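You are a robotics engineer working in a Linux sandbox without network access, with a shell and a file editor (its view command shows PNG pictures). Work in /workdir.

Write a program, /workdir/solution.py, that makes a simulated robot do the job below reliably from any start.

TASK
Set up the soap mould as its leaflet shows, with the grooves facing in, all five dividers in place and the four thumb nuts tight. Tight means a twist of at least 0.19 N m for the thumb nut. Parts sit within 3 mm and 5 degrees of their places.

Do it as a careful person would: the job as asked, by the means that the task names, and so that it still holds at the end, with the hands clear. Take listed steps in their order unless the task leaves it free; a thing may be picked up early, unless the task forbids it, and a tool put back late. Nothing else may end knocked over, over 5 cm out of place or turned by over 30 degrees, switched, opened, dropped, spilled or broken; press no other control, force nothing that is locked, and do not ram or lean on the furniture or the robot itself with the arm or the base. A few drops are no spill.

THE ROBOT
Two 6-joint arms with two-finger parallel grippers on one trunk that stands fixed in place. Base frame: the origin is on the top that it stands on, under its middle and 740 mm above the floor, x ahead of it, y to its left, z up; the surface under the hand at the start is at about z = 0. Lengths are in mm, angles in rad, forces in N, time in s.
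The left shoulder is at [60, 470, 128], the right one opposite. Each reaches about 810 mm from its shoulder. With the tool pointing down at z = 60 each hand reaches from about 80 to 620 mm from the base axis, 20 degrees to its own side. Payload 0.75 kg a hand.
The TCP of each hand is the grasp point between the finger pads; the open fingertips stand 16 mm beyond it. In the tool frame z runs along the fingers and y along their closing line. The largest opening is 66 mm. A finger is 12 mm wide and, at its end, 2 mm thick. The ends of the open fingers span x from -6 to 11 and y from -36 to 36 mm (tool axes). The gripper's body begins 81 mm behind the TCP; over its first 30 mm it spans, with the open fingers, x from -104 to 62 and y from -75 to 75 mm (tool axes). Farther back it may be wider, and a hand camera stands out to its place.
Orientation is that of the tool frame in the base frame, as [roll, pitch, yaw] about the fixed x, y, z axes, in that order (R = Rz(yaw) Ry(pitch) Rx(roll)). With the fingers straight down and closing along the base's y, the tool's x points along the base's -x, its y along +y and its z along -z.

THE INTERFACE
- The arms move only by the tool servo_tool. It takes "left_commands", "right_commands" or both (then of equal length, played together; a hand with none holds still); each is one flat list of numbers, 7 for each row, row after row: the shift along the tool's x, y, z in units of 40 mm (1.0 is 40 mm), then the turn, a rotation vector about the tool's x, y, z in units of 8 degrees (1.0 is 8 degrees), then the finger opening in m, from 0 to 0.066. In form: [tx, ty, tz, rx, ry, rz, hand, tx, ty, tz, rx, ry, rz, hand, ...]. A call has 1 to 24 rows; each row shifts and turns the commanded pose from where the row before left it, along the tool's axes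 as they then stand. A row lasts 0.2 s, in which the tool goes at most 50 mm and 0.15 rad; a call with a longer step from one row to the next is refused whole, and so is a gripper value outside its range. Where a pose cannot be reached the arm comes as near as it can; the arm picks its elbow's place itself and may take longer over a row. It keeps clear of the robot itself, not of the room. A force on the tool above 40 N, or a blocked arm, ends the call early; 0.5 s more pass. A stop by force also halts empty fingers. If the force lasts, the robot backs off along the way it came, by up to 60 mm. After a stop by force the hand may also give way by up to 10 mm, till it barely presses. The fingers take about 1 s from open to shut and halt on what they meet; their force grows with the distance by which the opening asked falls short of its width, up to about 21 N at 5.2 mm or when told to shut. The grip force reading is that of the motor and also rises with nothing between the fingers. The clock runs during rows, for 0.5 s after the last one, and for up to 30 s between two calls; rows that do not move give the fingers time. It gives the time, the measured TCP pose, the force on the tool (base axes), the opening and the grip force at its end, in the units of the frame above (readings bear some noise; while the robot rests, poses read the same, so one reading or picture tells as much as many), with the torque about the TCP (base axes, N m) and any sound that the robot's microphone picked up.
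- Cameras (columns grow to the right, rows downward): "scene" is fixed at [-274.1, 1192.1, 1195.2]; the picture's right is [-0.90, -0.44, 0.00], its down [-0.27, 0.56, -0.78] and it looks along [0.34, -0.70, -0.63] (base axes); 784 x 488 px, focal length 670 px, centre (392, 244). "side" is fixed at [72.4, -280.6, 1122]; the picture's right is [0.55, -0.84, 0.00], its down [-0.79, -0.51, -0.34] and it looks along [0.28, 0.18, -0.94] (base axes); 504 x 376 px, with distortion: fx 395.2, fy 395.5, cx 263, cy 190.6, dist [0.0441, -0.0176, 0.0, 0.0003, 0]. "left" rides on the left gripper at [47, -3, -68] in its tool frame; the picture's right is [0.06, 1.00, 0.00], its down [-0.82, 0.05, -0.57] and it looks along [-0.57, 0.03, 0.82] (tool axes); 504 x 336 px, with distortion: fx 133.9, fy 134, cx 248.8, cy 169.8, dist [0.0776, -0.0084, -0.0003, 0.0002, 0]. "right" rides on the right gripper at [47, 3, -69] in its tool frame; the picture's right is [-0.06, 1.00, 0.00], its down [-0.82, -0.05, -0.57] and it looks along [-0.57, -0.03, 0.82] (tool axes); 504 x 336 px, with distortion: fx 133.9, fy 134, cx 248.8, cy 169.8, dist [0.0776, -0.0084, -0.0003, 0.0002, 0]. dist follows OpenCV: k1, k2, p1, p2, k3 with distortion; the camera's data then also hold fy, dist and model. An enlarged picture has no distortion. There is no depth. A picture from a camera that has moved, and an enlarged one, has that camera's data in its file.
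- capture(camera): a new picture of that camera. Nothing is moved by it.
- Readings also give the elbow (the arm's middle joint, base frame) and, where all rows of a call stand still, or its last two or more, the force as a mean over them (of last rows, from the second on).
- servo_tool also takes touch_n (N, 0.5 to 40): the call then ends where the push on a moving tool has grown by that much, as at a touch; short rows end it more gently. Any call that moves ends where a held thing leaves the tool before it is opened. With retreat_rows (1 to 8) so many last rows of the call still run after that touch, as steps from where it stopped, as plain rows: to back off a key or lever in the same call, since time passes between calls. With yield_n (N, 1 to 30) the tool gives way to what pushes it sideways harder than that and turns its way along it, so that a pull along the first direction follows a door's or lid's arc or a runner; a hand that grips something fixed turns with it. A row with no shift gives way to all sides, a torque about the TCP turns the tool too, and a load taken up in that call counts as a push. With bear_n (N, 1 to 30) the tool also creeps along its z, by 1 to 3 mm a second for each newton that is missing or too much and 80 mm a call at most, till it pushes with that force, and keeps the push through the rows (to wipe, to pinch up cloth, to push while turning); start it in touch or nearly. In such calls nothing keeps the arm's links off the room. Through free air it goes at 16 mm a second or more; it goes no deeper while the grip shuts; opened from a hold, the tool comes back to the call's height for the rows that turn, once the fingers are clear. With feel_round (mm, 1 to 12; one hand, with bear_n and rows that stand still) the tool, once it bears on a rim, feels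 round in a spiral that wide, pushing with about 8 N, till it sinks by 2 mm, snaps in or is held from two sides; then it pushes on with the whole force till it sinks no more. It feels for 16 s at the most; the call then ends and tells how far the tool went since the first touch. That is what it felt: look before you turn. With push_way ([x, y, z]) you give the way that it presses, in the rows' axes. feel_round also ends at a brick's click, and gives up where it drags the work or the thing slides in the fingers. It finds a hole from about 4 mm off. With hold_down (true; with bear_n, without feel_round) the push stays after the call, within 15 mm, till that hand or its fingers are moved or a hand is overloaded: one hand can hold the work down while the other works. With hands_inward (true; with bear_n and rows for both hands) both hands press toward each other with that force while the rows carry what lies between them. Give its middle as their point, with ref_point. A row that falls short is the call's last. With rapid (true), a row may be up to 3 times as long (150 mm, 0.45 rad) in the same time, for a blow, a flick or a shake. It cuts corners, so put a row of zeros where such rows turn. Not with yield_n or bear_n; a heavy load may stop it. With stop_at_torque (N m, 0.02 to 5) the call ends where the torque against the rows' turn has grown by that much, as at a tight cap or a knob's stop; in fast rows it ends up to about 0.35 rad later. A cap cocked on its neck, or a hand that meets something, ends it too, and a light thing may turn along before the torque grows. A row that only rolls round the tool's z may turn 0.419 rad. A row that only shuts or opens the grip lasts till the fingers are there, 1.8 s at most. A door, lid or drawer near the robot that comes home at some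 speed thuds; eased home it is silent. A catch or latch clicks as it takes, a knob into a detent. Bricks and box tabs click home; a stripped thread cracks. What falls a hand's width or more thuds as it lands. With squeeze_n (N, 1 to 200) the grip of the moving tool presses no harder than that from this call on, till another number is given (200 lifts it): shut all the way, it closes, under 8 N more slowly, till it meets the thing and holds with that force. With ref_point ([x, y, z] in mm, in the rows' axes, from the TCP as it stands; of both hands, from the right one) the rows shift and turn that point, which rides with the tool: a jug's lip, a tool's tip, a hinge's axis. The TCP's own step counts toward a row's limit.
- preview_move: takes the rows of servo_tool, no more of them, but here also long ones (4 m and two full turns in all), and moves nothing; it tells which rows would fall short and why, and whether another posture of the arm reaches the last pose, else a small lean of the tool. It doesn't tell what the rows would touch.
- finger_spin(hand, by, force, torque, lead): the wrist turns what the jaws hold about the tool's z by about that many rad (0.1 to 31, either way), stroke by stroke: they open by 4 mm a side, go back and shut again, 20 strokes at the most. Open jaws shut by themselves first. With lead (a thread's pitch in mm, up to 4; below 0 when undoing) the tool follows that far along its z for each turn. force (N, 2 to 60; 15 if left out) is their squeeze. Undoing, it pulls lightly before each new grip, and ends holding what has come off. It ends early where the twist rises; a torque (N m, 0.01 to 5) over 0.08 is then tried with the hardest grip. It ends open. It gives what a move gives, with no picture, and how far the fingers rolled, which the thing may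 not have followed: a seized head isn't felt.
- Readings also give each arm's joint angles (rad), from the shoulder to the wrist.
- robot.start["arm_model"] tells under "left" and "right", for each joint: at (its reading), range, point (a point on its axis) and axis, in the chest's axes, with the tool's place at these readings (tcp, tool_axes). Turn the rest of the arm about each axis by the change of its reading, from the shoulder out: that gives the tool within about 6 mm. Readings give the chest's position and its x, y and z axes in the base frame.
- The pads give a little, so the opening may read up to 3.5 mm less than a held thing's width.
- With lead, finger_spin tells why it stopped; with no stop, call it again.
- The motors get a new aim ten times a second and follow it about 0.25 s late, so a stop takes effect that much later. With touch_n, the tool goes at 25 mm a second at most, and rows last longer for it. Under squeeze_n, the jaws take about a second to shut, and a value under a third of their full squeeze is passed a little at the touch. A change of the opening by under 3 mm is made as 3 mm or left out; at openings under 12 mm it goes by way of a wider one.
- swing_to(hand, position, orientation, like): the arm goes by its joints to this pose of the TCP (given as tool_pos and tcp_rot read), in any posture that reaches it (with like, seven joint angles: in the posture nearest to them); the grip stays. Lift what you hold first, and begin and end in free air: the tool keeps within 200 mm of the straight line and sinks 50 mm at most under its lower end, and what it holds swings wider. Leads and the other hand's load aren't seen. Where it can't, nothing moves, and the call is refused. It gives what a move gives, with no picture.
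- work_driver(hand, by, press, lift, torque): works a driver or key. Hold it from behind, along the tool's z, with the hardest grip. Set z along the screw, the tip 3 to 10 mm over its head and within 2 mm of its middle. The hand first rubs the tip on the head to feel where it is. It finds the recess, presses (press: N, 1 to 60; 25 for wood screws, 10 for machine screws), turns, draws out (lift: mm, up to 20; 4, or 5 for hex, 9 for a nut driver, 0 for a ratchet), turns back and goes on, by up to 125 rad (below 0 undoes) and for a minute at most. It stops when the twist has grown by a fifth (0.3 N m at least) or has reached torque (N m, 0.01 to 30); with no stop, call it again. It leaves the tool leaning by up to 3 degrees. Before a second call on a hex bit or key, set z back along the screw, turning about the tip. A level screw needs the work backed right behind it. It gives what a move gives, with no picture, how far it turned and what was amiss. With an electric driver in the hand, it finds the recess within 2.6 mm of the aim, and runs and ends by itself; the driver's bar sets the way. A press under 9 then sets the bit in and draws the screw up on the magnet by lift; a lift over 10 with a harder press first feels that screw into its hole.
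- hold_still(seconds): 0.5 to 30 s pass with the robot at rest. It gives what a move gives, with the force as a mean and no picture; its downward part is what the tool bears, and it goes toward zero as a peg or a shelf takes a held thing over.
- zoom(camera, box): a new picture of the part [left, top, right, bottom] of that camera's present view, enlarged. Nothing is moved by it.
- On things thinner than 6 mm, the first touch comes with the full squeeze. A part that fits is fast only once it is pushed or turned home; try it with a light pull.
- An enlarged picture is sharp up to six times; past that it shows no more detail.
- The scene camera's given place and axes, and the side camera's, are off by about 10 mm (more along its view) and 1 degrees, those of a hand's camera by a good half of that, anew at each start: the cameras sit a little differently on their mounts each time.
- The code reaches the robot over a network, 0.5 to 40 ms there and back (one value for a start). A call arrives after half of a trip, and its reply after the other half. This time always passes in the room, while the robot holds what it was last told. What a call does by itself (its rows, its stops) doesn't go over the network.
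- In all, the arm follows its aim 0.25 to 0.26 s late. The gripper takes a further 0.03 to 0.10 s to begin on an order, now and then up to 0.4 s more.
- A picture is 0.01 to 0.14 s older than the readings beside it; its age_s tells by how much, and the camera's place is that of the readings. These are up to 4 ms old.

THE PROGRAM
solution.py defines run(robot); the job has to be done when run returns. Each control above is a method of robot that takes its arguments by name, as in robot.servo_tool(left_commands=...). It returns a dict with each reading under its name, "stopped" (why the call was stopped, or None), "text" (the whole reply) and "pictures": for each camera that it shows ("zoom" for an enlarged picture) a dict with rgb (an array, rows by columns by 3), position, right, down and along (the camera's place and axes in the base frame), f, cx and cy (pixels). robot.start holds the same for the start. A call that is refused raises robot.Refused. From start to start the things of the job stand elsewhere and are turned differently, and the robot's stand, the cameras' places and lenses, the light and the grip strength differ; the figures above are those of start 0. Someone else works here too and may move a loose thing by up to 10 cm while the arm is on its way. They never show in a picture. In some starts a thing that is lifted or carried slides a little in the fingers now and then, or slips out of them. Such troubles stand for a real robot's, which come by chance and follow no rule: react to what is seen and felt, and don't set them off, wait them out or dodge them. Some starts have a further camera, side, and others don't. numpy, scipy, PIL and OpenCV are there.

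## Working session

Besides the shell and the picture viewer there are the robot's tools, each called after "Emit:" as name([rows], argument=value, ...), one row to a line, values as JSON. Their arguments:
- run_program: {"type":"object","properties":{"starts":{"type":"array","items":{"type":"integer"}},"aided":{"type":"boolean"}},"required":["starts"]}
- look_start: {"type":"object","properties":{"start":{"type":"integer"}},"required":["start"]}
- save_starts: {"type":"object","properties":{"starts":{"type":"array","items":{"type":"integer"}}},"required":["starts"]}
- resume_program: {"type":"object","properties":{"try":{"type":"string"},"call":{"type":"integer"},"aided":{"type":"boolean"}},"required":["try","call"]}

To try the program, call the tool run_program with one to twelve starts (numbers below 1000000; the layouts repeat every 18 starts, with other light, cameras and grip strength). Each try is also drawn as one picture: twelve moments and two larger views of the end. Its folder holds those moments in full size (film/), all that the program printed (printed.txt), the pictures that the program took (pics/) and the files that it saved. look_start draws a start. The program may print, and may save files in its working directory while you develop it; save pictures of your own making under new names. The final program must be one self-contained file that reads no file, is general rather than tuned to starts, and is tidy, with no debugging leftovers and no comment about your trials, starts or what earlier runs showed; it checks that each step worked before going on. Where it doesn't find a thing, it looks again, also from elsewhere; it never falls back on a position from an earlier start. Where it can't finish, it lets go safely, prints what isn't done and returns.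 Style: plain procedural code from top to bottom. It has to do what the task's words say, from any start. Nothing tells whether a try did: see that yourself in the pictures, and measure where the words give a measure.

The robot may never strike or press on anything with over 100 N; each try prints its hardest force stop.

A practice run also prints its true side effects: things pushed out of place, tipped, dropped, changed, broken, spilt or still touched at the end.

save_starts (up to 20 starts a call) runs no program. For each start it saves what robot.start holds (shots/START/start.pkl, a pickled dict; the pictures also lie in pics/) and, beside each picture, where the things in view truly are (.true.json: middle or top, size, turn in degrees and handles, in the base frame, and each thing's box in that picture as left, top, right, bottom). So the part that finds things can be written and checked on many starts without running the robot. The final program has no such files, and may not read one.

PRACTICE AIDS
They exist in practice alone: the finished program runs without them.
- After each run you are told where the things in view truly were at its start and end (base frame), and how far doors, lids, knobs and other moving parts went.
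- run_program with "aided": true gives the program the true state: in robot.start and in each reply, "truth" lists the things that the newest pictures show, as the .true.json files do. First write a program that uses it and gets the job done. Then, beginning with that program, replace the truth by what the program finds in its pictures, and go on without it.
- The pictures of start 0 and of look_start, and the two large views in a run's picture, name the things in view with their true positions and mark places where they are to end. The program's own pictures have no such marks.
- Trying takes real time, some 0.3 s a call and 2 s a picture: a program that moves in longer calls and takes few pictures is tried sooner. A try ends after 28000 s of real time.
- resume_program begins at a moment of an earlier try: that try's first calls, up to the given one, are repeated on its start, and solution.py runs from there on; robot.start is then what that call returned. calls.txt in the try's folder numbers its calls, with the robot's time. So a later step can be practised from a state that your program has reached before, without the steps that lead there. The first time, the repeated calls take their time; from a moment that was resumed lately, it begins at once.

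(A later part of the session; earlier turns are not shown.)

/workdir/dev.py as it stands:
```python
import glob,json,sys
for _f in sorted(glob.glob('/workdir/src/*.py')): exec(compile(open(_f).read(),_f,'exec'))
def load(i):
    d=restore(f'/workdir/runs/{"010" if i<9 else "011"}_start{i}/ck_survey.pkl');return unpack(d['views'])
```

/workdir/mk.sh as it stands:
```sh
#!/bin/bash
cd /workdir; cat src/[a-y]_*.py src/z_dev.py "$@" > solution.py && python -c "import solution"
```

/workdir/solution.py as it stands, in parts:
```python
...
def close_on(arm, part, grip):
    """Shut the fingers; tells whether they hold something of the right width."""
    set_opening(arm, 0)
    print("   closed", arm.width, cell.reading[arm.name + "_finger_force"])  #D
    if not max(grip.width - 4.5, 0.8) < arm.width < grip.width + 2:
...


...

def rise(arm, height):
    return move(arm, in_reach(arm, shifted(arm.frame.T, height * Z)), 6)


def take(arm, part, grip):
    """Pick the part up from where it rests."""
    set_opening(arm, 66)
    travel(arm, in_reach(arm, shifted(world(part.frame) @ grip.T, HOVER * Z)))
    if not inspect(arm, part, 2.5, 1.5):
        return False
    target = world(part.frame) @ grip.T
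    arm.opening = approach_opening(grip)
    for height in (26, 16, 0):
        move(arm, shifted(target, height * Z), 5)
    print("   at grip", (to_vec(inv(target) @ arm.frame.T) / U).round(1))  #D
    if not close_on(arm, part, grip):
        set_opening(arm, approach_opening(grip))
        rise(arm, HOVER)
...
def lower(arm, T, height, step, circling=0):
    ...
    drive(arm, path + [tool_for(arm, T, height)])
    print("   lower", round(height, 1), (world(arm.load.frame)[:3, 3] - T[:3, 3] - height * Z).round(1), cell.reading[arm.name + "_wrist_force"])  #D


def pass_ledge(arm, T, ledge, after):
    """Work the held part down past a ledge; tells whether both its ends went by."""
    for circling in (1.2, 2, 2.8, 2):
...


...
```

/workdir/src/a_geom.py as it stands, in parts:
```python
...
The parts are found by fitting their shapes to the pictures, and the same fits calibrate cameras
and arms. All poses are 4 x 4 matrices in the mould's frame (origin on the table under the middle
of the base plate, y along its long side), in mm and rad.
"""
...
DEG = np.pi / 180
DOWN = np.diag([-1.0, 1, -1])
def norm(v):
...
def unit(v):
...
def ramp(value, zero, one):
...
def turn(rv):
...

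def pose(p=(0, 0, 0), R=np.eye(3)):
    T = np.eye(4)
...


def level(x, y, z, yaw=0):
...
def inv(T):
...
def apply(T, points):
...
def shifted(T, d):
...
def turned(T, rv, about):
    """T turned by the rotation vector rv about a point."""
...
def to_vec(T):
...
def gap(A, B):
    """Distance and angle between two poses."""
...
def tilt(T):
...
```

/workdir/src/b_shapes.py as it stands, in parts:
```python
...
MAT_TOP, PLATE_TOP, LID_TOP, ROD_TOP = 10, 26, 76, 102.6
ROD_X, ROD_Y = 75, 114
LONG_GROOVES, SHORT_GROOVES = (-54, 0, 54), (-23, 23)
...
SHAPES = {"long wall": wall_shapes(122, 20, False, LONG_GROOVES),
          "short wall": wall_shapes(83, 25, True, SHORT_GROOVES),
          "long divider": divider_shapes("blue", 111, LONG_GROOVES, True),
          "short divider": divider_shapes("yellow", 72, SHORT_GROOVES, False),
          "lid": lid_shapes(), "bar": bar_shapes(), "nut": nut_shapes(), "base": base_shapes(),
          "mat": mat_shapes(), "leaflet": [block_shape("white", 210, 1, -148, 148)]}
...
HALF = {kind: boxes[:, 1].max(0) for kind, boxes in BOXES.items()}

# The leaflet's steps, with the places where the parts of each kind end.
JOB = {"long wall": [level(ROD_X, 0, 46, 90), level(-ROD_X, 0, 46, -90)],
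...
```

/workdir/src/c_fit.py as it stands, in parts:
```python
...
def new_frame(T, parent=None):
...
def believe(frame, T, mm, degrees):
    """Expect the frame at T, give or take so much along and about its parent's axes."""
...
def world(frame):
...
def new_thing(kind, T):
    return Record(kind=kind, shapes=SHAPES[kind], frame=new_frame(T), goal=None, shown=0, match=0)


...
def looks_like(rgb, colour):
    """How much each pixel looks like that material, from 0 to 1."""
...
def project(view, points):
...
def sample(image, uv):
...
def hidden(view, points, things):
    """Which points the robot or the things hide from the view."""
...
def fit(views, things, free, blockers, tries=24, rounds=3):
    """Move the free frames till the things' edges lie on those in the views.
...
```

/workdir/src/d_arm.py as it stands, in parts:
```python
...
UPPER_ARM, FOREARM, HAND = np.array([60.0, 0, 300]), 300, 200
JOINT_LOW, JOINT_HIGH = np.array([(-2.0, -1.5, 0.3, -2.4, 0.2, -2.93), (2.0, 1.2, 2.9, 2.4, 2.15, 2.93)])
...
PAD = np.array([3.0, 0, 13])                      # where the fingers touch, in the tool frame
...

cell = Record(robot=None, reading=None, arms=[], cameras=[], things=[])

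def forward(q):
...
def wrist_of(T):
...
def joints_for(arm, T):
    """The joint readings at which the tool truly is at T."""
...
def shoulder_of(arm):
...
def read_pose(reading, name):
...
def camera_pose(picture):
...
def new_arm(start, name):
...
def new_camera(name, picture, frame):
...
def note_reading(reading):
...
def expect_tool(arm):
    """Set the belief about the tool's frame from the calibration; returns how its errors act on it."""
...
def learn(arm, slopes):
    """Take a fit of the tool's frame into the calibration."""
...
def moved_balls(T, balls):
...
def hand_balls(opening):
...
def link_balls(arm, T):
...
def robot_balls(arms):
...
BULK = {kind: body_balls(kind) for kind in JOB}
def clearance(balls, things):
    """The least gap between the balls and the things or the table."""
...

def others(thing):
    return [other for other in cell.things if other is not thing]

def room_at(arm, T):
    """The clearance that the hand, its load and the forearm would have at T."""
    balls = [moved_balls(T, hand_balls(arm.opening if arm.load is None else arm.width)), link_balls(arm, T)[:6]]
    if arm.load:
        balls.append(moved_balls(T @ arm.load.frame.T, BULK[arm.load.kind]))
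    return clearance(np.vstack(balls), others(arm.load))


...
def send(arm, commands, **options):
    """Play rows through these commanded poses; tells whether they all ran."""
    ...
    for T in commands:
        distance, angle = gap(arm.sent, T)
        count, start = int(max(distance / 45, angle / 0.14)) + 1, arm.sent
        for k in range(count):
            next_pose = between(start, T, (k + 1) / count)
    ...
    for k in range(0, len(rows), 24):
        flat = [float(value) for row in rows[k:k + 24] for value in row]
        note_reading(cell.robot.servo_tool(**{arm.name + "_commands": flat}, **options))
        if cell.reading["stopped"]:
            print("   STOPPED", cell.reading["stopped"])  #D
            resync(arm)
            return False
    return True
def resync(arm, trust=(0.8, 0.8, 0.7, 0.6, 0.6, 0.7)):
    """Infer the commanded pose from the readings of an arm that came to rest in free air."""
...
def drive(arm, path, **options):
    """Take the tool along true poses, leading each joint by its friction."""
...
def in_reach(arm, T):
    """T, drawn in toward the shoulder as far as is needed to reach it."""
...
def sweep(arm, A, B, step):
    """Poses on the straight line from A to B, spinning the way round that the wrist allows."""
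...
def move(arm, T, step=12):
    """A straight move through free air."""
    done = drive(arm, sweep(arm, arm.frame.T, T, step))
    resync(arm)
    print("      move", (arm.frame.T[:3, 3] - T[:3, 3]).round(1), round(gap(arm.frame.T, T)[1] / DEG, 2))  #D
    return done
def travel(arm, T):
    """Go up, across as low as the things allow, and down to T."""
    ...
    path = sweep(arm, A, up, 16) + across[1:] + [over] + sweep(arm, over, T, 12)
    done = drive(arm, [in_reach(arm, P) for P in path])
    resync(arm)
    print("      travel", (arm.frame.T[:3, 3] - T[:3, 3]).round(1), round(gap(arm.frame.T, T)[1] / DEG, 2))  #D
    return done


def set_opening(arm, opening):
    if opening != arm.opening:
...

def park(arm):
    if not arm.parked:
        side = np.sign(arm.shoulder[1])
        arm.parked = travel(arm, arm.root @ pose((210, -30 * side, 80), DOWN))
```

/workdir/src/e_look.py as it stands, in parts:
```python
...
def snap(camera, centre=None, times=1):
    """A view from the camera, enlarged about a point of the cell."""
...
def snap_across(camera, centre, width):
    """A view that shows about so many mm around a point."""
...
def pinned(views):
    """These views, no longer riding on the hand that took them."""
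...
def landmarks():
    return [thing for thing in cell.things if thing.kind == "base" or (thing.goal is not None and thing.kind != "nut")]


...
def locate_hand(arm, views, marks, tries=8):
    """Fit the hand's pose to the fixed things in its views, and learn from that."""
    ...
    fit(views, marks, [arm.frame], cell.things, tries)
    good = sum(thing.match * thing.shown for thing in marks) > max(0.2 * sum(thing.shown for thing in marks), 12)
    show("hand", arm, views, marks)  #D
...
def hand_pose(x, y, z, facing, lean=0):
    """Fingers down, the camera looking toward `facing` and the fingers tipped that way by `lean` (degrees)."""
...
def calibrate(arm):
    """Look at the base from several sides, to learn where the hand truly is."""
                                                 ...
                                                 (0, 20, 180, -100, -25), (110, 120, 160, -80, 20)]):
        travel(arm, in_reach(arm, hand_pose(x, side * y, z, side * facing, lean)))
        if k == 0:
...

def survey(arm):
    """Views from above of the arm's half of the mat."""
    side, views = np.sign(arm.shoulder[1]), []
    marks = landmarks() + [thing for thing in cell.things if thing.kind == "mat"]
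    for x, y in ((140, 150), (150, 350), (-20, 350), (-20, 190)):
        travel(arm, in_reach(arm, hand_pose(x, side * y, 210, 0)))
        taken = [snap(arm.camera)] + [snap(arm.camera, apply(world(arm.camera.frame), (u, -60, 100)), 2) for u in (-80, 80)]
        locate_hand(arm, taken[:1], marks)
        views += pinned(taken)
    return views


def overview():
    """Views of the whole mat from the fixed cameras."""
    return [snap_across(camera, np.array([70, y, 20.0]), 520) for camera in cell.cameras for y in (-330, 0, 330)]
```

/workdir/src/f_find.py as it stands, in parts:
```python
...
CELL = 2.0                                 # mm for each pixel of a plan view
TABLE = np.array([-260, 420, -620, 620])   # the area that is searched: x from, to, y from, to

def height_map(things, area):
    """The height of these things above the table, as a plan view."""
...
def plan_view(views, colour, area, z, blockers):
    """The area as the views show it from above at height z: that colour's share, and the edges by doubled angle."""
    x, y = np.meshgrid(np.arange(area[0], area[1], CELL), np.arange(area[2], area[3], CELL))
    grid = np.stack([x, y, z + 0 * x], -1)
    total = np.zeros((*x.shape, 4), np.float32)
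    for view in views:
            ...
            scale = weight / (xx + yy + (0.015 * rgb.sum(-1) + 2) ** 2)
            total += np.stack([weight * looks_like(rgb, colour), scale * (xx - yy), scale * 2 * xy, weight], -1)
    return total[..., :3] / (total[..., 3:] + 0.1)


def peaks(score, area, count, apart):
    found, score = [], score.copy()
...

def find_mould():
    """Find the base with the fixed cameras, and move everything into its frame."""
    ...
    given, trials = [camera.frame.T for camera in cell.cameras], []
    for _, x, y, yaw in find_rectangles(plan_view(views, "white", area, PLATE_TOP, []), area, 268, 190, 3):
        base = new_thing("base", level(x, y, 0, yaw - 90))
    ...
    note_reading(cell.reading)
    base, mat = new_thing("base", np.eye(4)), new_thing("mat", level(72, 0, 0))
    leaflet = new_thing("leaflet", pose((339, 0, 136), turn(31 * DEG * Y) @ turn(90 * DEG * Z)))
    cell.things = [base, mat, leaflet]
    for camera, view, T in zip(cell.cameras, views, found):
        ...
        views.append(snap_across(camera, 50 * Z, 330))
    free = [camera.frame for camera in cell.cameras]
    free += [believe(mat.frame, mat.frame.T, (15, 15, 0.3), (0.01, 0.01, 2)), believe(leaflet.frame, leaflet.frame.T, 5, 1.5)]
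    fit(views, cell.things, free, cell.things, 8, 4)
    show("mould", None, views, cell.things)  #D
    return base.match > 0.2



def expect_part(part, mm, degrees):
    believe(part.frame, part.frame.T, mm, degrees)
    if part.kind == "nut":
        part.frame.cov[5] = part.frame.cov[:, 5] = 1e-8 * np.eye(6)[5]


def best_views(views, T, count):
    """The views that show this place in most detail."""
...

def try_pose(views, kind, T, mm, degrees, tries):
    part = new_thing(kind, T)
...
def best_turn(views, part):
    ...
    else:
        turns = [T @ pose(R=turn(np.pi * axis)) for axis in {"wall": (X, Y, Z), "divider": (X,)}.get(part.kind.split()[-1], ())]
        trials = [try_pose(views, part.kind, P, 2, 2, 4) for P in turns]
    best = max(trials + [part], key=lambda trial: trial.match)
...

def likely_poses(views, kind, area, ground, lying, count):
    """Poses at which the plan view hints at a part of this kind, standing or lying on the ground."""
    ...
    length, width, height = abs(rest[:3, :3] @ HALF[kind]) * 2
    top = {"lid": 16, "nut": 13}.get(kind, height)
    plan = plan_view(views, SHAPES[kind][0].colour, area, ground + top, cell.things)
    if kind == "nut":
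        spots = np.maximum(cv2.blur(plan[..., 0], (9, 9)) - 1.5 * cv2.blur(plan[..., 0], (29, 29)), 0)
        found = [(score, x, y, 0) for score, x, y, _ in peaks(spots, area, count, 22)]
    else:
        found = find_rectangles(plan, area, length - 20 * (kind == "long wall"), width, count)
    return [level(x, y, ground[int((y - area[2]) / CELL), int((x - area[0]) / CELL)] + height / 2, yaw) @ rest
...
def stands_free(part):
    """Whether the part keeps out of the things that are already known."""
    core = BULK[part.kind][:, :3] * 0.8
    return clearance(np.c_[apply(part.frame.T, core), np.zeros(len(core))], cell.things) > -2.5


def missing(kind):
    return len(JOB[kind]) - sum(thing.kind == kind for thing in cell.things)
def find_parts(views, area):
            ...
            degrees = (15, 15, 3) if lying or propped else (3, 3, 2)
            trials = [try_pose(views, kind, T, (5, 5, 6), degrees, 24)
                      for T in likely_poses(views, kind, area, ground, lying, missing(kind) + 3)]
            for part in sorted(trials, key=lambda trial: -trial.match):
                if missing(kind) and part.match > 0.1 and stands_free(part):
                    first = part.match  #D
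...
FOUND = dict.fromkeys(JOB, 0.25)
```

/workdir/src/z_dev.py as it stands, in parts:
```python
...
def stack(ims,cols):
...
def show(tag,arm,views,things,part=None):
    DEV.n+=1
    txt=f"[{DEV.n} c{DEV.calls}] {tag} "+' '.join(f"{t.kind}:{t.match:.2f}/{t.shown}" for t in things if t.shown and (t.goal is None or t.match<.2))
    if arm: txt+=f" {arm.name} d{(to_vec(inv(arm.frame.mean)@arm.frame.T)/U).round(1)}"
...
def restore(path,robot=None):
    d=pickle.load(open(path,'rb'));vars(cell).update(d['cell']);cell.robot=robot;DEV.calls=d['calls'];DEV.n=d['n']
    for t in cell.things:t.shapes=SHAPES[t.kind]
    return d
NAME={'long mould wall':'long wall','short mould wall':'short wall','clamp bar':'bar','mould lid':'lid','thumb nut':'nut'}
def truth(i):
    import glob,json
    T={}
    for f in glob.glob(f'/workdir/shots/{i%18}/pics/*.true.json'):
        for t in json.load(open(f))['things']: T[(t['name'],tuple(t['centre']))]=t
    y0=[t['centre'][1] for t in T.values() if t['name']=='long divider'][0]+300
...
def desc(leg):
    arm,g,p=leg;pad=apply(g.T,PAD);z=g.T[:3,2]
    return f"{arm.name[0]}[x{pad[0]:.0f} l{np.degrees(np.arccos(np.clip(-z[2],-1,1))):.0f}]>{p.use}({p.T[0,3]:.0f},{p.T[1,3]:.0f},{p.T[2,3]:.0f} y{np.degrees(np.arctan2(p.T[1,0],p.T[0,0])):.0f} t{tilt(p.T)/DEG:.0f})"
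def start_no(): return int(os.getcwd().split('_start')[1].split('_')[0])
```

View /workdir/v/o.png

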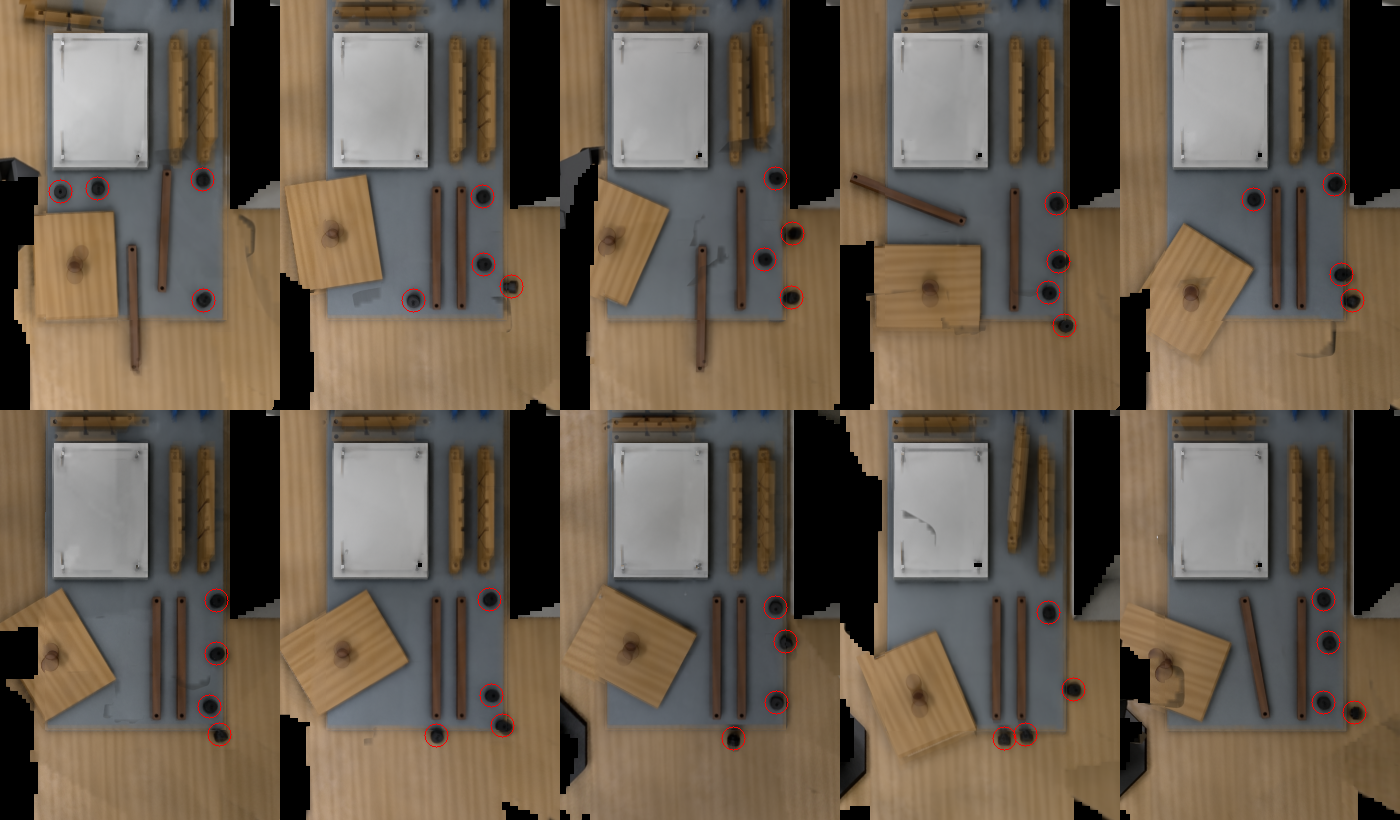

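```bash
cd /workdir && python - <<'E'
s=open('src/f_find.py').read()
s=s.replace('''    """The area as the views show it from above at height z: that colour's share, and the edges by doubled angle."""''','''    """The area as the views show it from above at height z: that colour's share, edges by doubled angle, brightness."""''')
s=s.replace("total = np.zeros((*x.shape, 4), np.float32)","total = np.zeros((*x.shape, 5), np.float32)")
s=s.replace('''            total += np.stack([weight * looks_like(rgb, colour), scale * (xx - yy), scale * 2 * xy, weight], -1)
    return total[..., :3] / (total[..., 3:] + 0.1)
''','''            total += np.stack([weight * looks_like(rgb, colour), scale * (xx - yy), scale * 2 * xy,
                               weight * rgb.mean(-1), weight], -1)
    return total[..., :4] / (total[..., 4:] + 0.1)
''')
a=s.index("def peaks(");b=s.index("def find_mould")
s=s[:a]+'''def peaks(score, yaws, area, count, length, width):
    """The best places (score, x, y, yaw), each blanking a strip of this size around it."""
    found, score = [], score.copy()
    for _ in range(count):
        row, column = np.unravel_index(score.argmax(), score.shape)
        found.append((score[row, column], area[0] + CELL * column, area[2] + CELL * row, yaws[row, column]))
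        strip = cv2.boxPoints(((float(column), float(row)), (length / CELL, width / CELL), float(yaws[row, column])))
        cv2.fillConvexPoly(score, strip.round().astype(np.int32), 0)
    return found


def find_discs(plan, area, count):
    """The likeliest places of a nut in a plan view: dark spots with a brighter surround."""
    light = cv2.blur(plan[..., 3], (3, 3))
    ring = [np.roll(light, (round(10 * np.sin(a)), round(10 * np.cos(a))), (0, 1)) for a in np.arange(12) * np.pi / 6]
    contrast = np.percentile(ring, 30, axis=0) / (cv2.GaussianBlur(plan[..., 3], (0, 0), 2.5) + 15)
    score = np.maximum(np.log(contrast + 1e-3), 0) * cv2.GaussianBlur(plan[..., 0], (0, 0), 2.5)
    return peaks(score, 0 * score, area, count, 30, 30)


def find_rectangles(plan, area, length, width, count, apart):
    """The likeliest places of a top face of this size in a plan view."""
    size, side = np.array(plan.shape[1::-1]), int(np.hypot(*plan.shape[:2]))
    long, wide = int(length / CELL / 2), max(round(width / CELL / 2), 1)
    best, yaws = np.zeros(plan.shape[:2], np.float32), np.zeros(plan.shape[:2])
    for yaw in np.arange(0, 180, 2.5):
        warp = cv2.getRotationMatrix2D(tuple(size / 2), yaw, 1)
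        warp[:, 2] += (side - size) / 2
        colour, cos2, sin2, _ = cv2.split(cv2.warpAffine(plan, warp, (side, side)))
        edge = cos2 * np.float32(np.cos(2 * yaw * DEG)) + sin2 * np.float32(np.sin(2 * yaw * DEG))
        sides = cv2.blur(cv2.dilate(np.maximum(-edge, 0), np.ones((3, 1))), (2 * long + 1, 1))
        ends = cv2.blur(cv2.dilate(np.maximum(edge, 0), np.ones((1, 3))), (1, 2 * wide + 1)) + 0.1
        score = cv2.blur(colour, (2 * long - 1, 2 * wide - 1)) ** 2
        score *= np.sqrt(abs(np.roll(sides, wide, 0) * np.roll(sides, -wide, 0)))
        score *= np.sqrt(np.sqrt(np.roll(ends, long, 1) * np.roll(ends, -long, 1)))
        score = cv2.warpAffine(score, warp, tuple(size), flags=cv2.WARP_INVERSE_MAP | cv2.INTER_LINEAR)
        yaws[score > best], best = yaw, np.maximum(best, score)
    return peaks(best, yaws, area, count, *apart)


'''+s[b:]
s=s.replace("area, 268, 190, 3):","area, 268, 190, 3, (22, 22)):")
s=s.replace('''        turns = [T @ pose(R=turn(np.pi * axis)) for axis in {"wall": (X, Y, Z), "divider": (X,)}.get(part.kind.split()[-1], ())]
''','''        axes = (X, Y, Z) if "wall" in part.kind else (X,) if "divider" in part.kind and tilt(T) > 0.5 else ()
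        turns = [T @ pose(R=turn(np.pi * axis)) for axis in axes]
''')
s=s.replace('''        spots = np.maximum(cv2.blur(plan[..., 0], (9, 9)) - 1.5 * cv2.blur(plan[..., 0], (29, 29)), 0)
        found = [(score, x, y, 0) for score, x, y, _ in peaks(spots, area, count, 22)]
''','''        found = find_discs(plan, area, count)
''')
s=s.replace('''length - 20 * (kind == "long wall"), width, count)''','''length - 20 * (kind == "long wall"), width, count, (length, 22))''')
s=s.replace('''{"lid": 16, "nut": 13}''','''{"lid": 16, "nut": 11}''')
s=s.replace('''    core = BULK[part.kind][:, :3] * 0.8
    return clearance(np.c_[apply(part.frame.T, core), np.zeros(len(core))], cell.things) > -2.5
''','''    core = np.c_[apply(part.frame.T, BULK[part.kind][:, :3] * 0.8), np.zeros(len(BULK[part.kind]))]
    spine = np.c_[apply(part.frame.T, np.linspace(-X, X, 21) * (HALF[part.kind][0] - 10)), np.zeros(21)]
    return clearance(core, cell.things) > -2.5 and clearance(spine, [t for t in cell.things if t.kind == part.kind]) > 1
''')
s=s.replace('''if missing(kind) and part.match > 0.1 and stands_free(part):''','''if missing(kind) and (kind == "nut" or part.match > 0.1 and stands_free(part)):''')
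open('src/f_find.py','w').write(s)
E
(python v/f1.py 0 1 2 3 4 5 6 7 8 > /tmp/a.txt 2>&1 &) ; python v/f1.py 9 10 11 12 13 14 15 16 17 > /tmp/b.txt 2>&1; sleep 20; cat /tmp/a.txt /tmp/b.txt
```

```text
== 0 48s lw:0.41 sw:0.39 ld:0.37 sd:0.44 ll:0.39 bb:0.45 nn:0.41 MISSED short wall [ -77. -471.    8.] t90
== 1 34s lw:0.48 sw:0.45 ld:0.39 sd:0.46 ll:0.50 bb:0.55 nn:0.29
== 2 33s lw:0.44 sw:0.40 ld:0.37 sd:0.45 ll:0.52 bb:0.53 nn:0.35 BAD nut [265. 267.  13.] t90: d5.9 yaw0 tilt-7 m0.35
== 3 38s lw:0.48 sw:0.37 ld:0.35 sd:0.52 ll:0.38 bb:0.50 nn:0.38
== 4 34s lw:0.45 sw:0.41 ld:0.34 sd:0.47 ll:0.52 bb:0.53 nn:0.39
== 5 34s lw:0.43 sw:0.46 ld:0.32 sd:0.49 ll:0.40 bb:0.58 nn:0.33
== 6 33s lw:0.49 sw:0.49 ld:0.32 sd:0.51 ll:0.58 bb:0.54 nn:0.34
== 7 32s lw:0.42 sw:0.45 ld:0.30 sd:0.49 ll:0.42 bb:0.55 nn:0.35
== 8 32s lw:0.49 sw:0.48 ld:0.41 sd:0.38 ll:0.55 bb:0.54 nn:0.42
== 9 34s lw:0.43 sw:0.41 ld:0.35 sd:0.47 ll:0.50 bb:0.44 nn:0.39 BAD bar [162. 295.  16.] t0: d0.8 yaw0 tilt4 m0.44
== 10 35s lw:0.44 sw:0.46 ld:0.34 sd:0.43 ll:0.53 bb:0.45 nn:0.34 BAD nut [146. 457.  13.] t90: d4.3 yaw0 tilt-8 m0.34
== 11 34s lw:0.44 sw:0.49 ld:0.36 sd:0.41 ll:0.49 bb:0.52 nn:0.37
== 12 34s lw:0.46 sw:0.44 ld:0.37 sd:0.46 ll:0.43 bb:0.50 nn:0.31 BAD short wall [ -10. -228.   35.] t0: d0.8 yaw180 tilt0 m0.45
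== 13 37s lw:0.48 sw:0.41 ld:0.35 sd:0.38 ll:0.42 bb:0.52 nn:0.34 BAD bar [112. 295.  16.] t0: d0.7 yaw0 tilt6 m0.52
== 14 33s lw:0.43 sw:0.44 ld:0.33 sd:0.44 ll:0.47 bb:0.50 nn:0.34
== 15 33s lw:0.50 sw:0.33 ld:0.41 sd:0.48 ll:0.50 bb:0.38 nn:0.38
== 16 33s lw:0.46 sw:0.42 ld:0.39 sd:0.45 ll:0.44 bb:0.42 nn:0.37
== 17 36s lw:0.48 sw:0.36 ld:0.36 sd:0.50 ll:0.49 bb:0.54 nn:0.35
```

```bash
cd /workdir && cat > v/f2.py <<'E'
exec(open('/workdir/dev.py').read())
i=int(sys.argv[1]);V=load(i);kind=sys.argv[2];xy=np.array([float(a) for a in sys.argv[3:5]])
k,T,t=min([e for e in truth(i) if e[0]==kind],key=lambda e:norm(e[1][:2,3]-xy))
if t>10: T=T@pose(R=turn(t*DEG*X))
ims=[]
for ax in (0*X,X,Y,Z):
    p=try_pose(V,kind,T@pose(R=turn(np.pi*ax)),3,3,12);print(ax,p.match,p.shown,p.frame.T[:3,3])
    if not ax.any(): q=p
for v in best_views(V,T,6):
    im=draw(v,[q],cell.things+[q],3);c=(project(v,T[:3,3])*3).astype(int);im=cv2.copyMakeBorder(im,300,300,300,300,0);ims.append(im[c[1]+80:c[1]+520,c[0]+60:c[0]+540])
cv2.imwrite('v/o.png',stack(ims,3))
E
python v/f1.py v 0 | grep -E "short wall|==" ; python v/f2.py 12 "short wall" -10 -228; cp v/o.png v/o2.png; python v/f2.py 0 "short wall" -77 -471
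```

```text
  find short wall 0 0 [ -87. -170.   34.] 0.32 0.39 789
  find short wall 1 0 [ -77. -474.    5.] 0.17 0.21 688
== 0 48s lw:0.41 sw:0.39 ld:0.37 sd:0.44 ll:0.39 bb:0.45 nn:0.41 MISSED short wall [ -77. -471.    8.] t90
[0. 0. 0.] 0.4371361676832789 903 [ -10.11 -228.45   34.39]
[1. 0. 0.] 0.30256760886651224 797 [  -9.86 -228.47   34.34]
[0. 1. 0.] 0.31215759883182226 879 [ -10.03 -228.44   34.37]
[0. 0. 1.] 0.4095378006631919 828 [ -10.05 -228.49   34.39]
[0. 0. 0.] 0.1528223356425947 795 [ -77.56 -472.86    8.31]
[1. 0. 0.] 0.2551027613206008 680 [ -77.88 -472.74    8.51]
[0. 1. 0.] 0.19676665164437354 806 [ -77.81 -472.8     8.3 ]
[0. 0. 1.] 0.18346166627264485 654 [ -77.42 -473.96    6.44]
```

View /workdir/v/o.png

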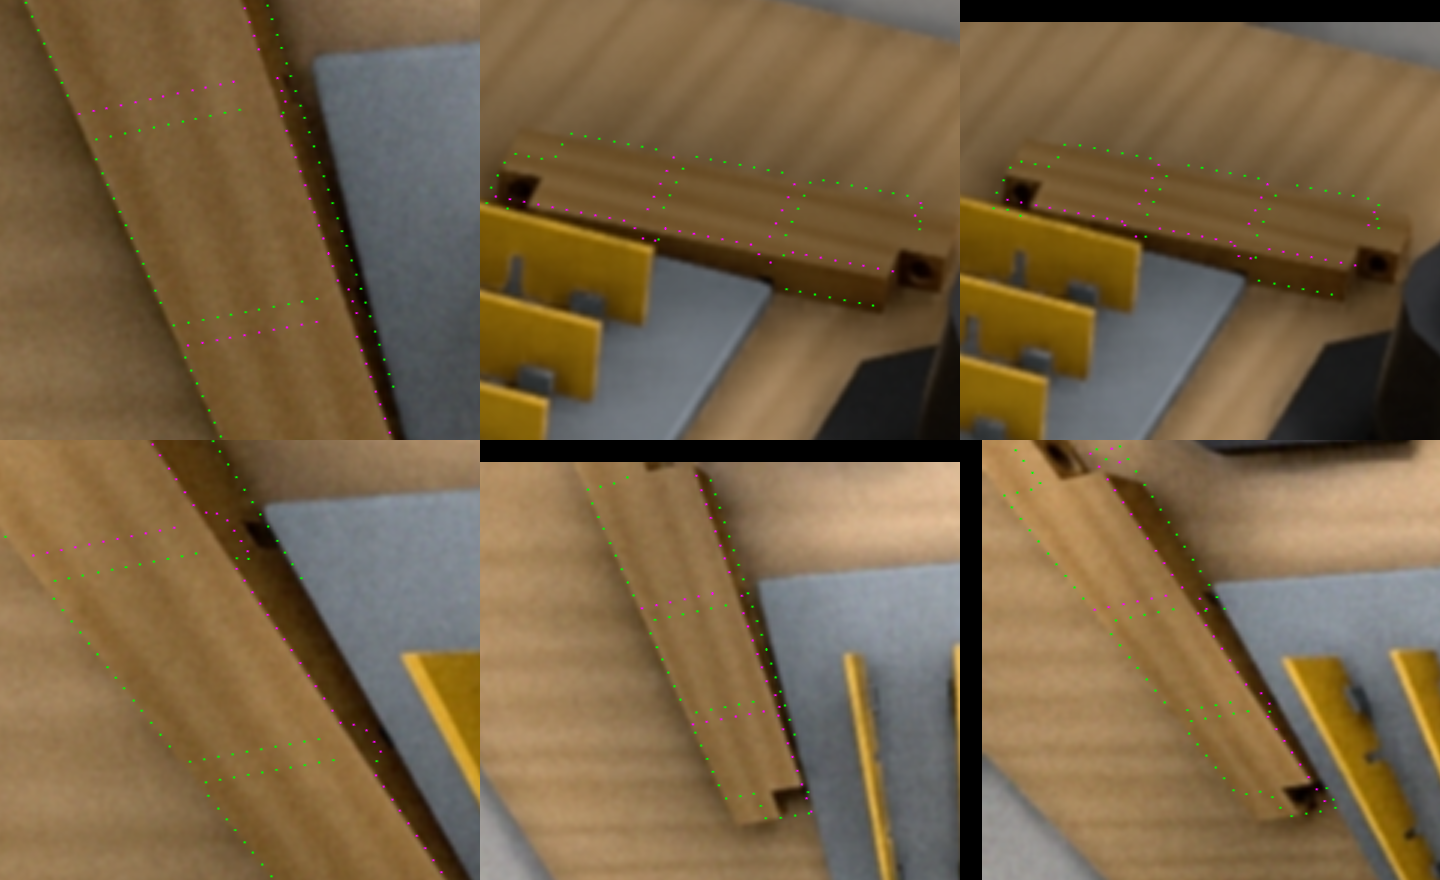

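View /workdir/v/o2.png

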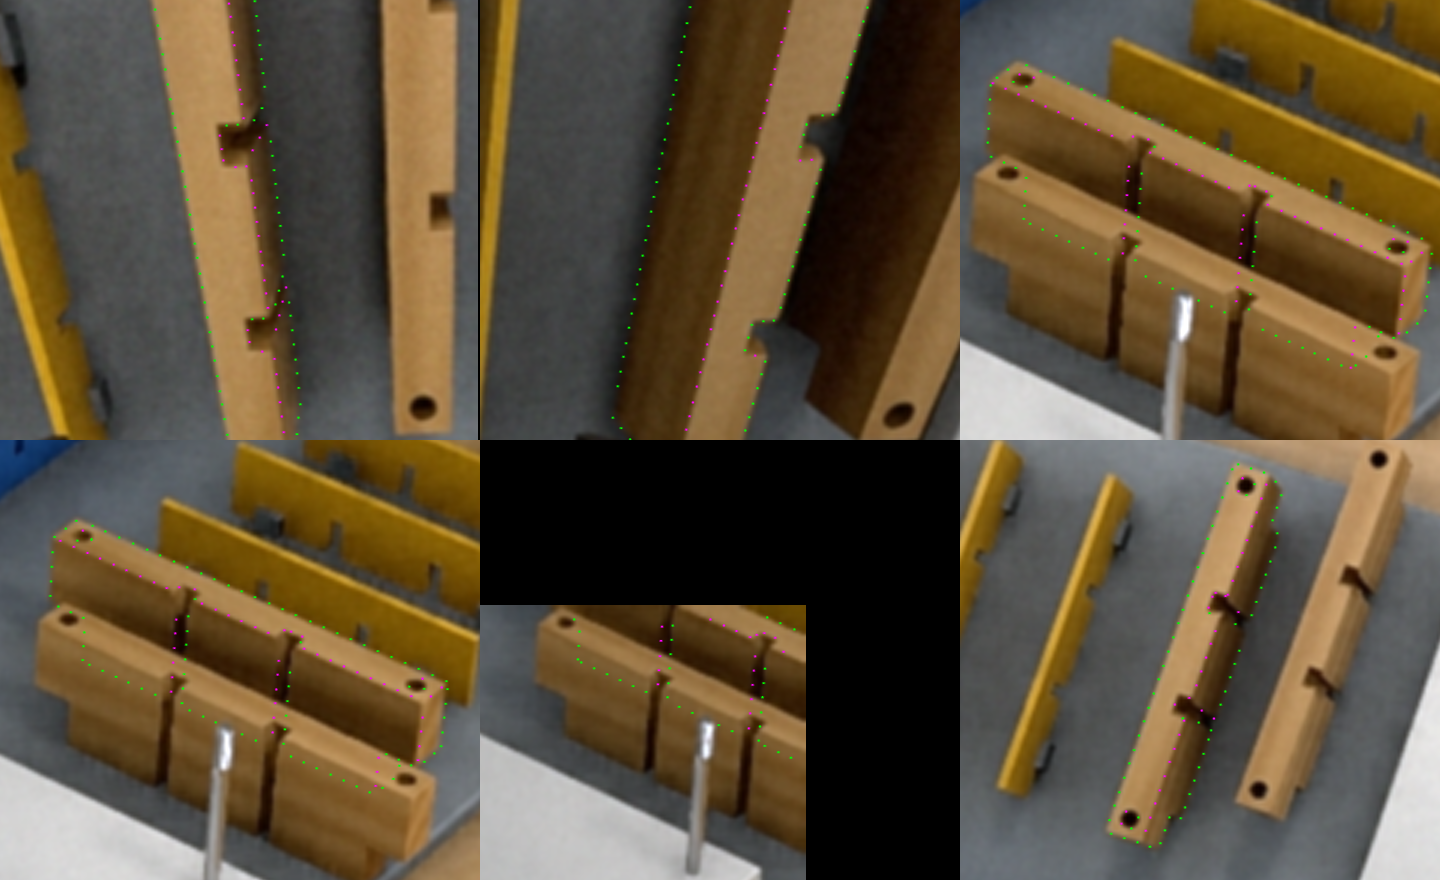

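```bash
cd /workdir && cp -r src old/src_ctx3 && python - <<'E'
import re
def sub(f,a,b,n=1):
    s=open(f).read();assert a in s,(f,a);open(f,'w').write(s.replace(a,b) if n==0 else s.replace(a,b,n))
# ---- geometry
sub('src/a_geom.py','''def pose(p=''','''def swing(a, b):
    """The rotation vector that takes direction a to direction b."""
    return unit(np.cross(a, b + (1e-7, 2e-7, 3e-7))) * np.arccos(np.clip(a @ b, -1, 1))


def pose(p=''')
sub('src/a_geom.py',"in the mould's frame (origin on the table under the middle\nof the base plate, y along its long side), in mm and rad.",
 "in mm and rad; the origin is on the table under the\nmiddle of the base plate as it is first found, with y along its long side.")
s=open('src/b_shapes.py').read()
s=s[:s.index("# The leaflet's steps")]+'''# The leaflet's steps, with the places on the base where the parts of each kind end.
JOB = {"long wall": [level(ROD_X, 0, 46.7, 90), level(-ROD_X, 0, 46.7, -90)],
       "short wall": [level(0, ROD_Y, 51.7, 180), level(0, -ROD_Y, 51.7, 0)],
       "long divider": [level(x, 0, 42.7, 90) for x in SHORT_GROOVES],
       "short divider": [level(0, y, 42.7) for y in LONG_GROOVES],
       "lid": [level(0, 0, 82.3, 90)],
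       "bar": [level(x, 0, 82.8, 90) for x in (ROD_X, -ROD_X)],
       "nut": [level(x, y, 96.9) for x in (ROD_X, -ROD_X) for y in (ROD_Y, -ROD_Y)]}
# The heights above its place at which a part can catch on a rod's tip or an edge.
LEDGES = {"long wall": [76], "short wall": [56, 20], "long divider": [50], "short divider": [40, 31, 15],
          "lid": [10], "bar": [26], "nut": [14]}
THREAD = 6      # how high above its place a nut rests before it is turned
'''
open('src/b_shapes.py','w').write(s)
sub('src/c_fit.py',"goal=None, shown=0","place=None, shown=0")
# ---- arm
f='src/d_arm.py'
sub(f,"cell = Record(robot=None, reading=None, arms=[], cameras=[], things=[])","cell = Record(robot=None, reading=None, arms=[], cameras=[], things=[], base=None, mat=None, surveys=0, failed=[])")
sub(f,'''    balls = [moved_balls(T, hand_balls(arm.opening if arm.load is None else arm.width)), link_balls(arm, T)[:6]]
    if arm.load:
        balls.append(moved_balls(T @ arm.load.frame.T, BULK[arm.load.kind]))
    return clearance(np.vstack(balls), others(arm.load))
''','''    balls = np.vstack([moved_balls(T, hand_balls(arm.width if arm.load else arm.opening)), link_balls(arm, T)[:6]])
    if arm.load:
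        balls = np.vstack([balls, moved_balls(T @ arm.load.frame.T, BULK[arm.load.kind])])
    return min(clearance(balls, others(arm.load)), ball_gap(balls, robot_balls([other_arm(arm)])))
''')
sub(f,'''def others(thing):''','''def ball_gap(a, b):
    return (norm(a[:, None, :3] - b[:, :3]) - a[:, None, 3] - b[:, 3]).min()


def other_arm(arm):
    return cell.arms[arm is cell.arms[0]]


def others(thing):''')
sub(f,'''        distance, angle = gap(arm.sent, T)
        count, start = int(max(distance / 45, angle / 0.14)) + 1, arm.sent
''','''        whole, start = to_vec(inv(arm.sent) @ T), arm.sent
        count = int(max(norm(whole[:3]) / 45, norm(whole[3:]) / (0.14 if norm(whole[:5]) > 1e-8 else 0.41))) + 1
''')
sub(f,"flat = [float(value) for","flat = [round(float(value), 6) for")
sub(f,'''            print("   STOPPED", cell.reading["stopped"])  #D
            resync(arm)
''','''            print("   STOPPED", cell.reading["stopped"], cell.reading[arm.name + "_wrist_force"], arm.frame.T[:3, 3])  #D
            arm.sent, arm.way = forward(arm.q), np.zeros(6)
''')
sub(f,'''    done = drive(arm, sweep(arm, arm.frame.T, T, step))
    resync(arm)
''','''    done = drive(arm, sweep(arm, arm.frame.T, in_reach(arm, T), step))
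    if done:
        resync(arm)
''')
sub(f,'''    done = drive(arm, [in_reach(arm, P) for P in path])
    resync(arm)
''','''    done = drive(arm, [in_reach(arm, P) for P in path])
    if done:
        resync(arm)
''')
sub(f,'''def set_opening(''','''def rise(arm, height):
    return move(arm, shifted(arm.frame.T, height * Z), 6)


def nudge(arm, T):
    """Bring the fingers sideways onto T by the wrist alone, whose joints have little friction."""
    off = np.clip(apply(inv(arm.frame.T), T[:3, 3]), -5, 5)
    send(arm, [arm.sent @ turned(np.eye(4), np.cross(Z, off) / HAND, -HAND * Z)] * 2)


def roll(arm, by, step, **options):
    """Turn the hand about its own axis, by so much in each row."""
    angles = np.linspace(0, by, int(abs(by) / step) + 2)[1:]
    return send(arm, [arm.sent @ pose(R=turn(angle * Z)) for angle in [*angles, by]], **options)


def set_opening(''')
sub(f,'''def park(arm):
    if not arm.parked:
        side = np.sign(arm.shoulder[1])
        arm.parked = travel(arm, arm.root @ pose((210, -30 * side, 80), DOWN))
''','''def park(arm, higher=0):
    if higher or not arm.parked:
        side = np.sign(arm.shoulder[1])
        arm.parked = travel(arm, arm.root @ pose((210 - higher / 2, -30 * side, 80 + higher), DOWN))
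''')
# ---- look
f='src/e_look.py'
sub(f,'''    return [thing for thing in cell.things if thing.kind == "base" or (thing.goal is not None and thing.kind != "nut")]
''','''    """The base and the parts that are in place on it."""
    return [cell.base] + [thing for thing in cell.things if thing.place and thing.kind != "nut"]


def borne_out(things):
    """The share of these things' edges that the last fit found."""
    return sum(thing.match * thing.shown for thing in things) / max(sum(thing.shown for thing in things), 60)


def expect_base(mm):
    """The base is loose on the mat, and may have slid by about so much."""
    return believe(cell.base.frame, cell.base.frame.T, (mm, mm, 0.01), (0.002, 0.002, 0.3 * mm))
''')
sub(f,"good = sum(thing.match * thing.shown for thing in marks) > max(0.2 * sum(thing.shown for thing in marks), 12)","good = borne_out(marks) > 0.2")
sub(f,"travel(arm, in_reach(arm, hand_pose(x, side * y, z, side * facing, lean)))","travel(arm, hand_pose(x, side * y, z, side * facing, lean))")
s=open(f).read();a=s.index("def survey(arm)");b=s.index("def overview")
s=s[:a]+'''def survey(arm):
    """Views from above of the arm's half of the mat, from other places each time."""
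    side, views = np.sign(arm.shoulder[1]), []
    out, along, facing = [(0, 0, 0), (40, 30, 25), (-60, -30, -25), (20, 80, 60), (-30, -70, -60)][cell.surveys % 5]
    set_opening(arm, 66)
    for x, y in ((140, 150), (150, 350), (-20, 350), (-20, 190)):
        travel(arm, hand_pose(x + out, side * (y + along), 210, side * facing))
        taken = [snap(arm.camera)] + [snap(arm.camera, apply(world(arm.camera.frame), (u, -60, 100)), 2) for u in (-80, 80)]
        locate_hand(arm, taken[:1], landmarks() + [cell.mat])
        views += pinned(taken)
    park(arm)
    return views


'''+s[b:]
open(f,'w').write(s)
# ---- find
f='src/f_find.py'
sub(f,'''    base, mat = new_thing("base", np.eye(4)), new_thing("mat", level(72, 0, 0))
''','''    cell.base, cell.mat = new_thing("base", np.eye(4)), new_thing("mat", level(72, 0, 0))
''')
sub(f,"cell.things = [base, mat, leaflet]","cell.things = [cell.base, cell.mat, leaflet]")
sub(f,'''    free = [camera.frame for camera in cell.cameras]
    free += [believe(mat.frame, mat.frame.T, (15, 15, 0.3), (0.01, 0.01, 2)), believe(leaflet.frame, leaflet.frame.T, 5, 1.5)]
    fit(views, cell.things, free, cell.things, 8, 4)
    show("mould", None, views, cell.things)  #D
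    return base.match > 0.2

''','''    believe(cell.mat.frame, cell.mat.frame.T, (15, 15, 0.3), (0.01, 0.01, 2))
    believe(leaflet.frame, leaflet.frame.T, 5, 1.5)
    fit(views, cell.things, [item.frame for item in cell.cameras + cell.things[1:]], cell.things, 8, 4)
    show("mould", None, views, cell.things)  #D
    for camera in cell.cameras:
        camera.frame.mean = camera.frame.T
    return True
''')
s=open(f).read();a=s.index("def try_pose");b=s.index("def likely_poses")
s=s[:a]+'''def try_pose(views, kind, T, mm, degrees, tries, blockers):
    part = new_thing(kind, T)
    expect_part(part, mm, degrees)
    fit(best_views(views, T, 7), [part], [part.frame], blockers + [part], tries)
    part.match *= ramp(part.shown, 15, 40)
    return part


def grooves_right(views, kind, T, blockers):
    """The pose of a wall, turned so that its grooves are on the side where the views show them."""
    top, vote = HALF[kind][2], 0
    spots = [((8, z), Y) for z in np.linspace(5 - top, top - 5, 4)] + [((5.5, top), Z), ((5.5, -top), -Z)] * 2
    grooves = LONG_GROOVES if kind == "long wall" else SHORT_GROOVES
    for view, side in product(best_views(views, T, 7), (1, -1)):
        S = T @ level(0, 0, 0, 90 - 90 * side)
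        eye = apply(inv(S), world(view.frame)[:3, 3])
        rows = [[(g + x, *at) for x in (0, -9, 9)] for g in grooves for at, face in spots if unit(eye - (g, *at)) @ face > 0.3]
        if rows:
            points = apply(S, rows)
            uv = project(view, points)
            clear = ((uv > 1) & (uv < view.size - 2)).all(-1) & ~hidden(view, points.reshape(-1, 3), blockers).reshape(-1, 3)
            rgb = sample(view.rgb, uv)[clear.all(1)]
            contrast = norm(rgb[:, :1] - rgb[:, 1:]).min(1) / (norm(rgb).max(1) + 10)
            vote += side * (np.minimum(contrast, 0.4) - 0.12).sum()
    print("      grooves", round(vote, 2))  #D
    return T if vote >= 0 else T @ level(0, 0, 0, 180)


def best_turn(views, part):
    """The best fit among the ways that the part could be turned in its place."""
    T, blockers = part.frame.T, others(part)
    turns, flipped = [T], T @ pose(R=turn(np.pi * X))
    if part.kind == "nut":
        leans = [(0, 0), (0, 180)] + list(product(range(0, 360, 45), (20, 48, 90, 160)))
        turns += [turned(T, swing(T[:3, 2], turn(yaw * DEG * Z) @ turn(lean * DEG * Y) @ Z), T[:3, 3]) for yaw, lean in leans]
    elif "wall" in part.kind:
        turns = [grooves_right(views, part.kind, P, blockers) for P in (T, flipped)]
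    elif "divider" in part.kind and tilt(T) > 0.5:
        turns.append(flipped)
    degrees = 10 if part.kind == "nut" else 2
    best = max((try_pose(views, part.kind, P, 2.5, degrees, 6, blockers) for P in turns), key=lambda trial: trial.match)
    return try_pose(views, part.kind, best.frame.T, 1.5, degrees / 2, 4, blockers)


'''+s[b:]
s=s.replace("try_pose(views, kind, T, (5, 5, 6), degrees, 24)","try_pose(views, kind, T, (5, 5, 6), degrees, 24, cell.things)")
s=s[:s.index("FOUND = ")]+'''def look_around():
    """Find where the base and all loose parts now are."""
    for arm in cell.arms:
        park(arm)
    views = overview()
    if cell.surveys:
        cameras = [believe(camera.frame, camera.frame.mean, 1, 0.07) for camera in cell.cameras]
        fit(views, landmarks() + [cell.mat], [expect_base(6)] + cameras, cell.things, 40)
    for arm in cell.arms:
        views += survey(arm)
    cell.surveys += 1
    for part in loose_parts(JOB):
        trial = try_pose(views, part.kind, part.frame.T, 1.5, 1.5, 4, others(part))
        if trial.match < FOUND[part.kind] or gap(trial.frame.T, part.frame.T)[0] > 4:
            print("  gone", part.kind, part.frame.T[:3, 3], trial.match)  #D
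            cell.things = others(part)
    find_parts(views, TABLE)
    compare()  #D
'''
s=s.replace('''def missing(kind):''','''def loose_parts(kinds):
    return [thing for thing in cell.things if thing.kind in kinds and not thing.place]


def missing(kind):''')
s=s.replace("TABLE = np.array","FOUND = {**dict.fromkeys(JOB, 0.22), \"long wall\": 0.19, \"short wall\": 0.19}   # the least match of a part\nTABLE = np.array")
s=s.replace("\n\n\n\ndef expect_part","\n\n\ndef expect_part")
open(f,'w').write(s)
# ---- dev
f='src/z_dev.py'
sub(f,"t.goal is None or","t.place is None or")
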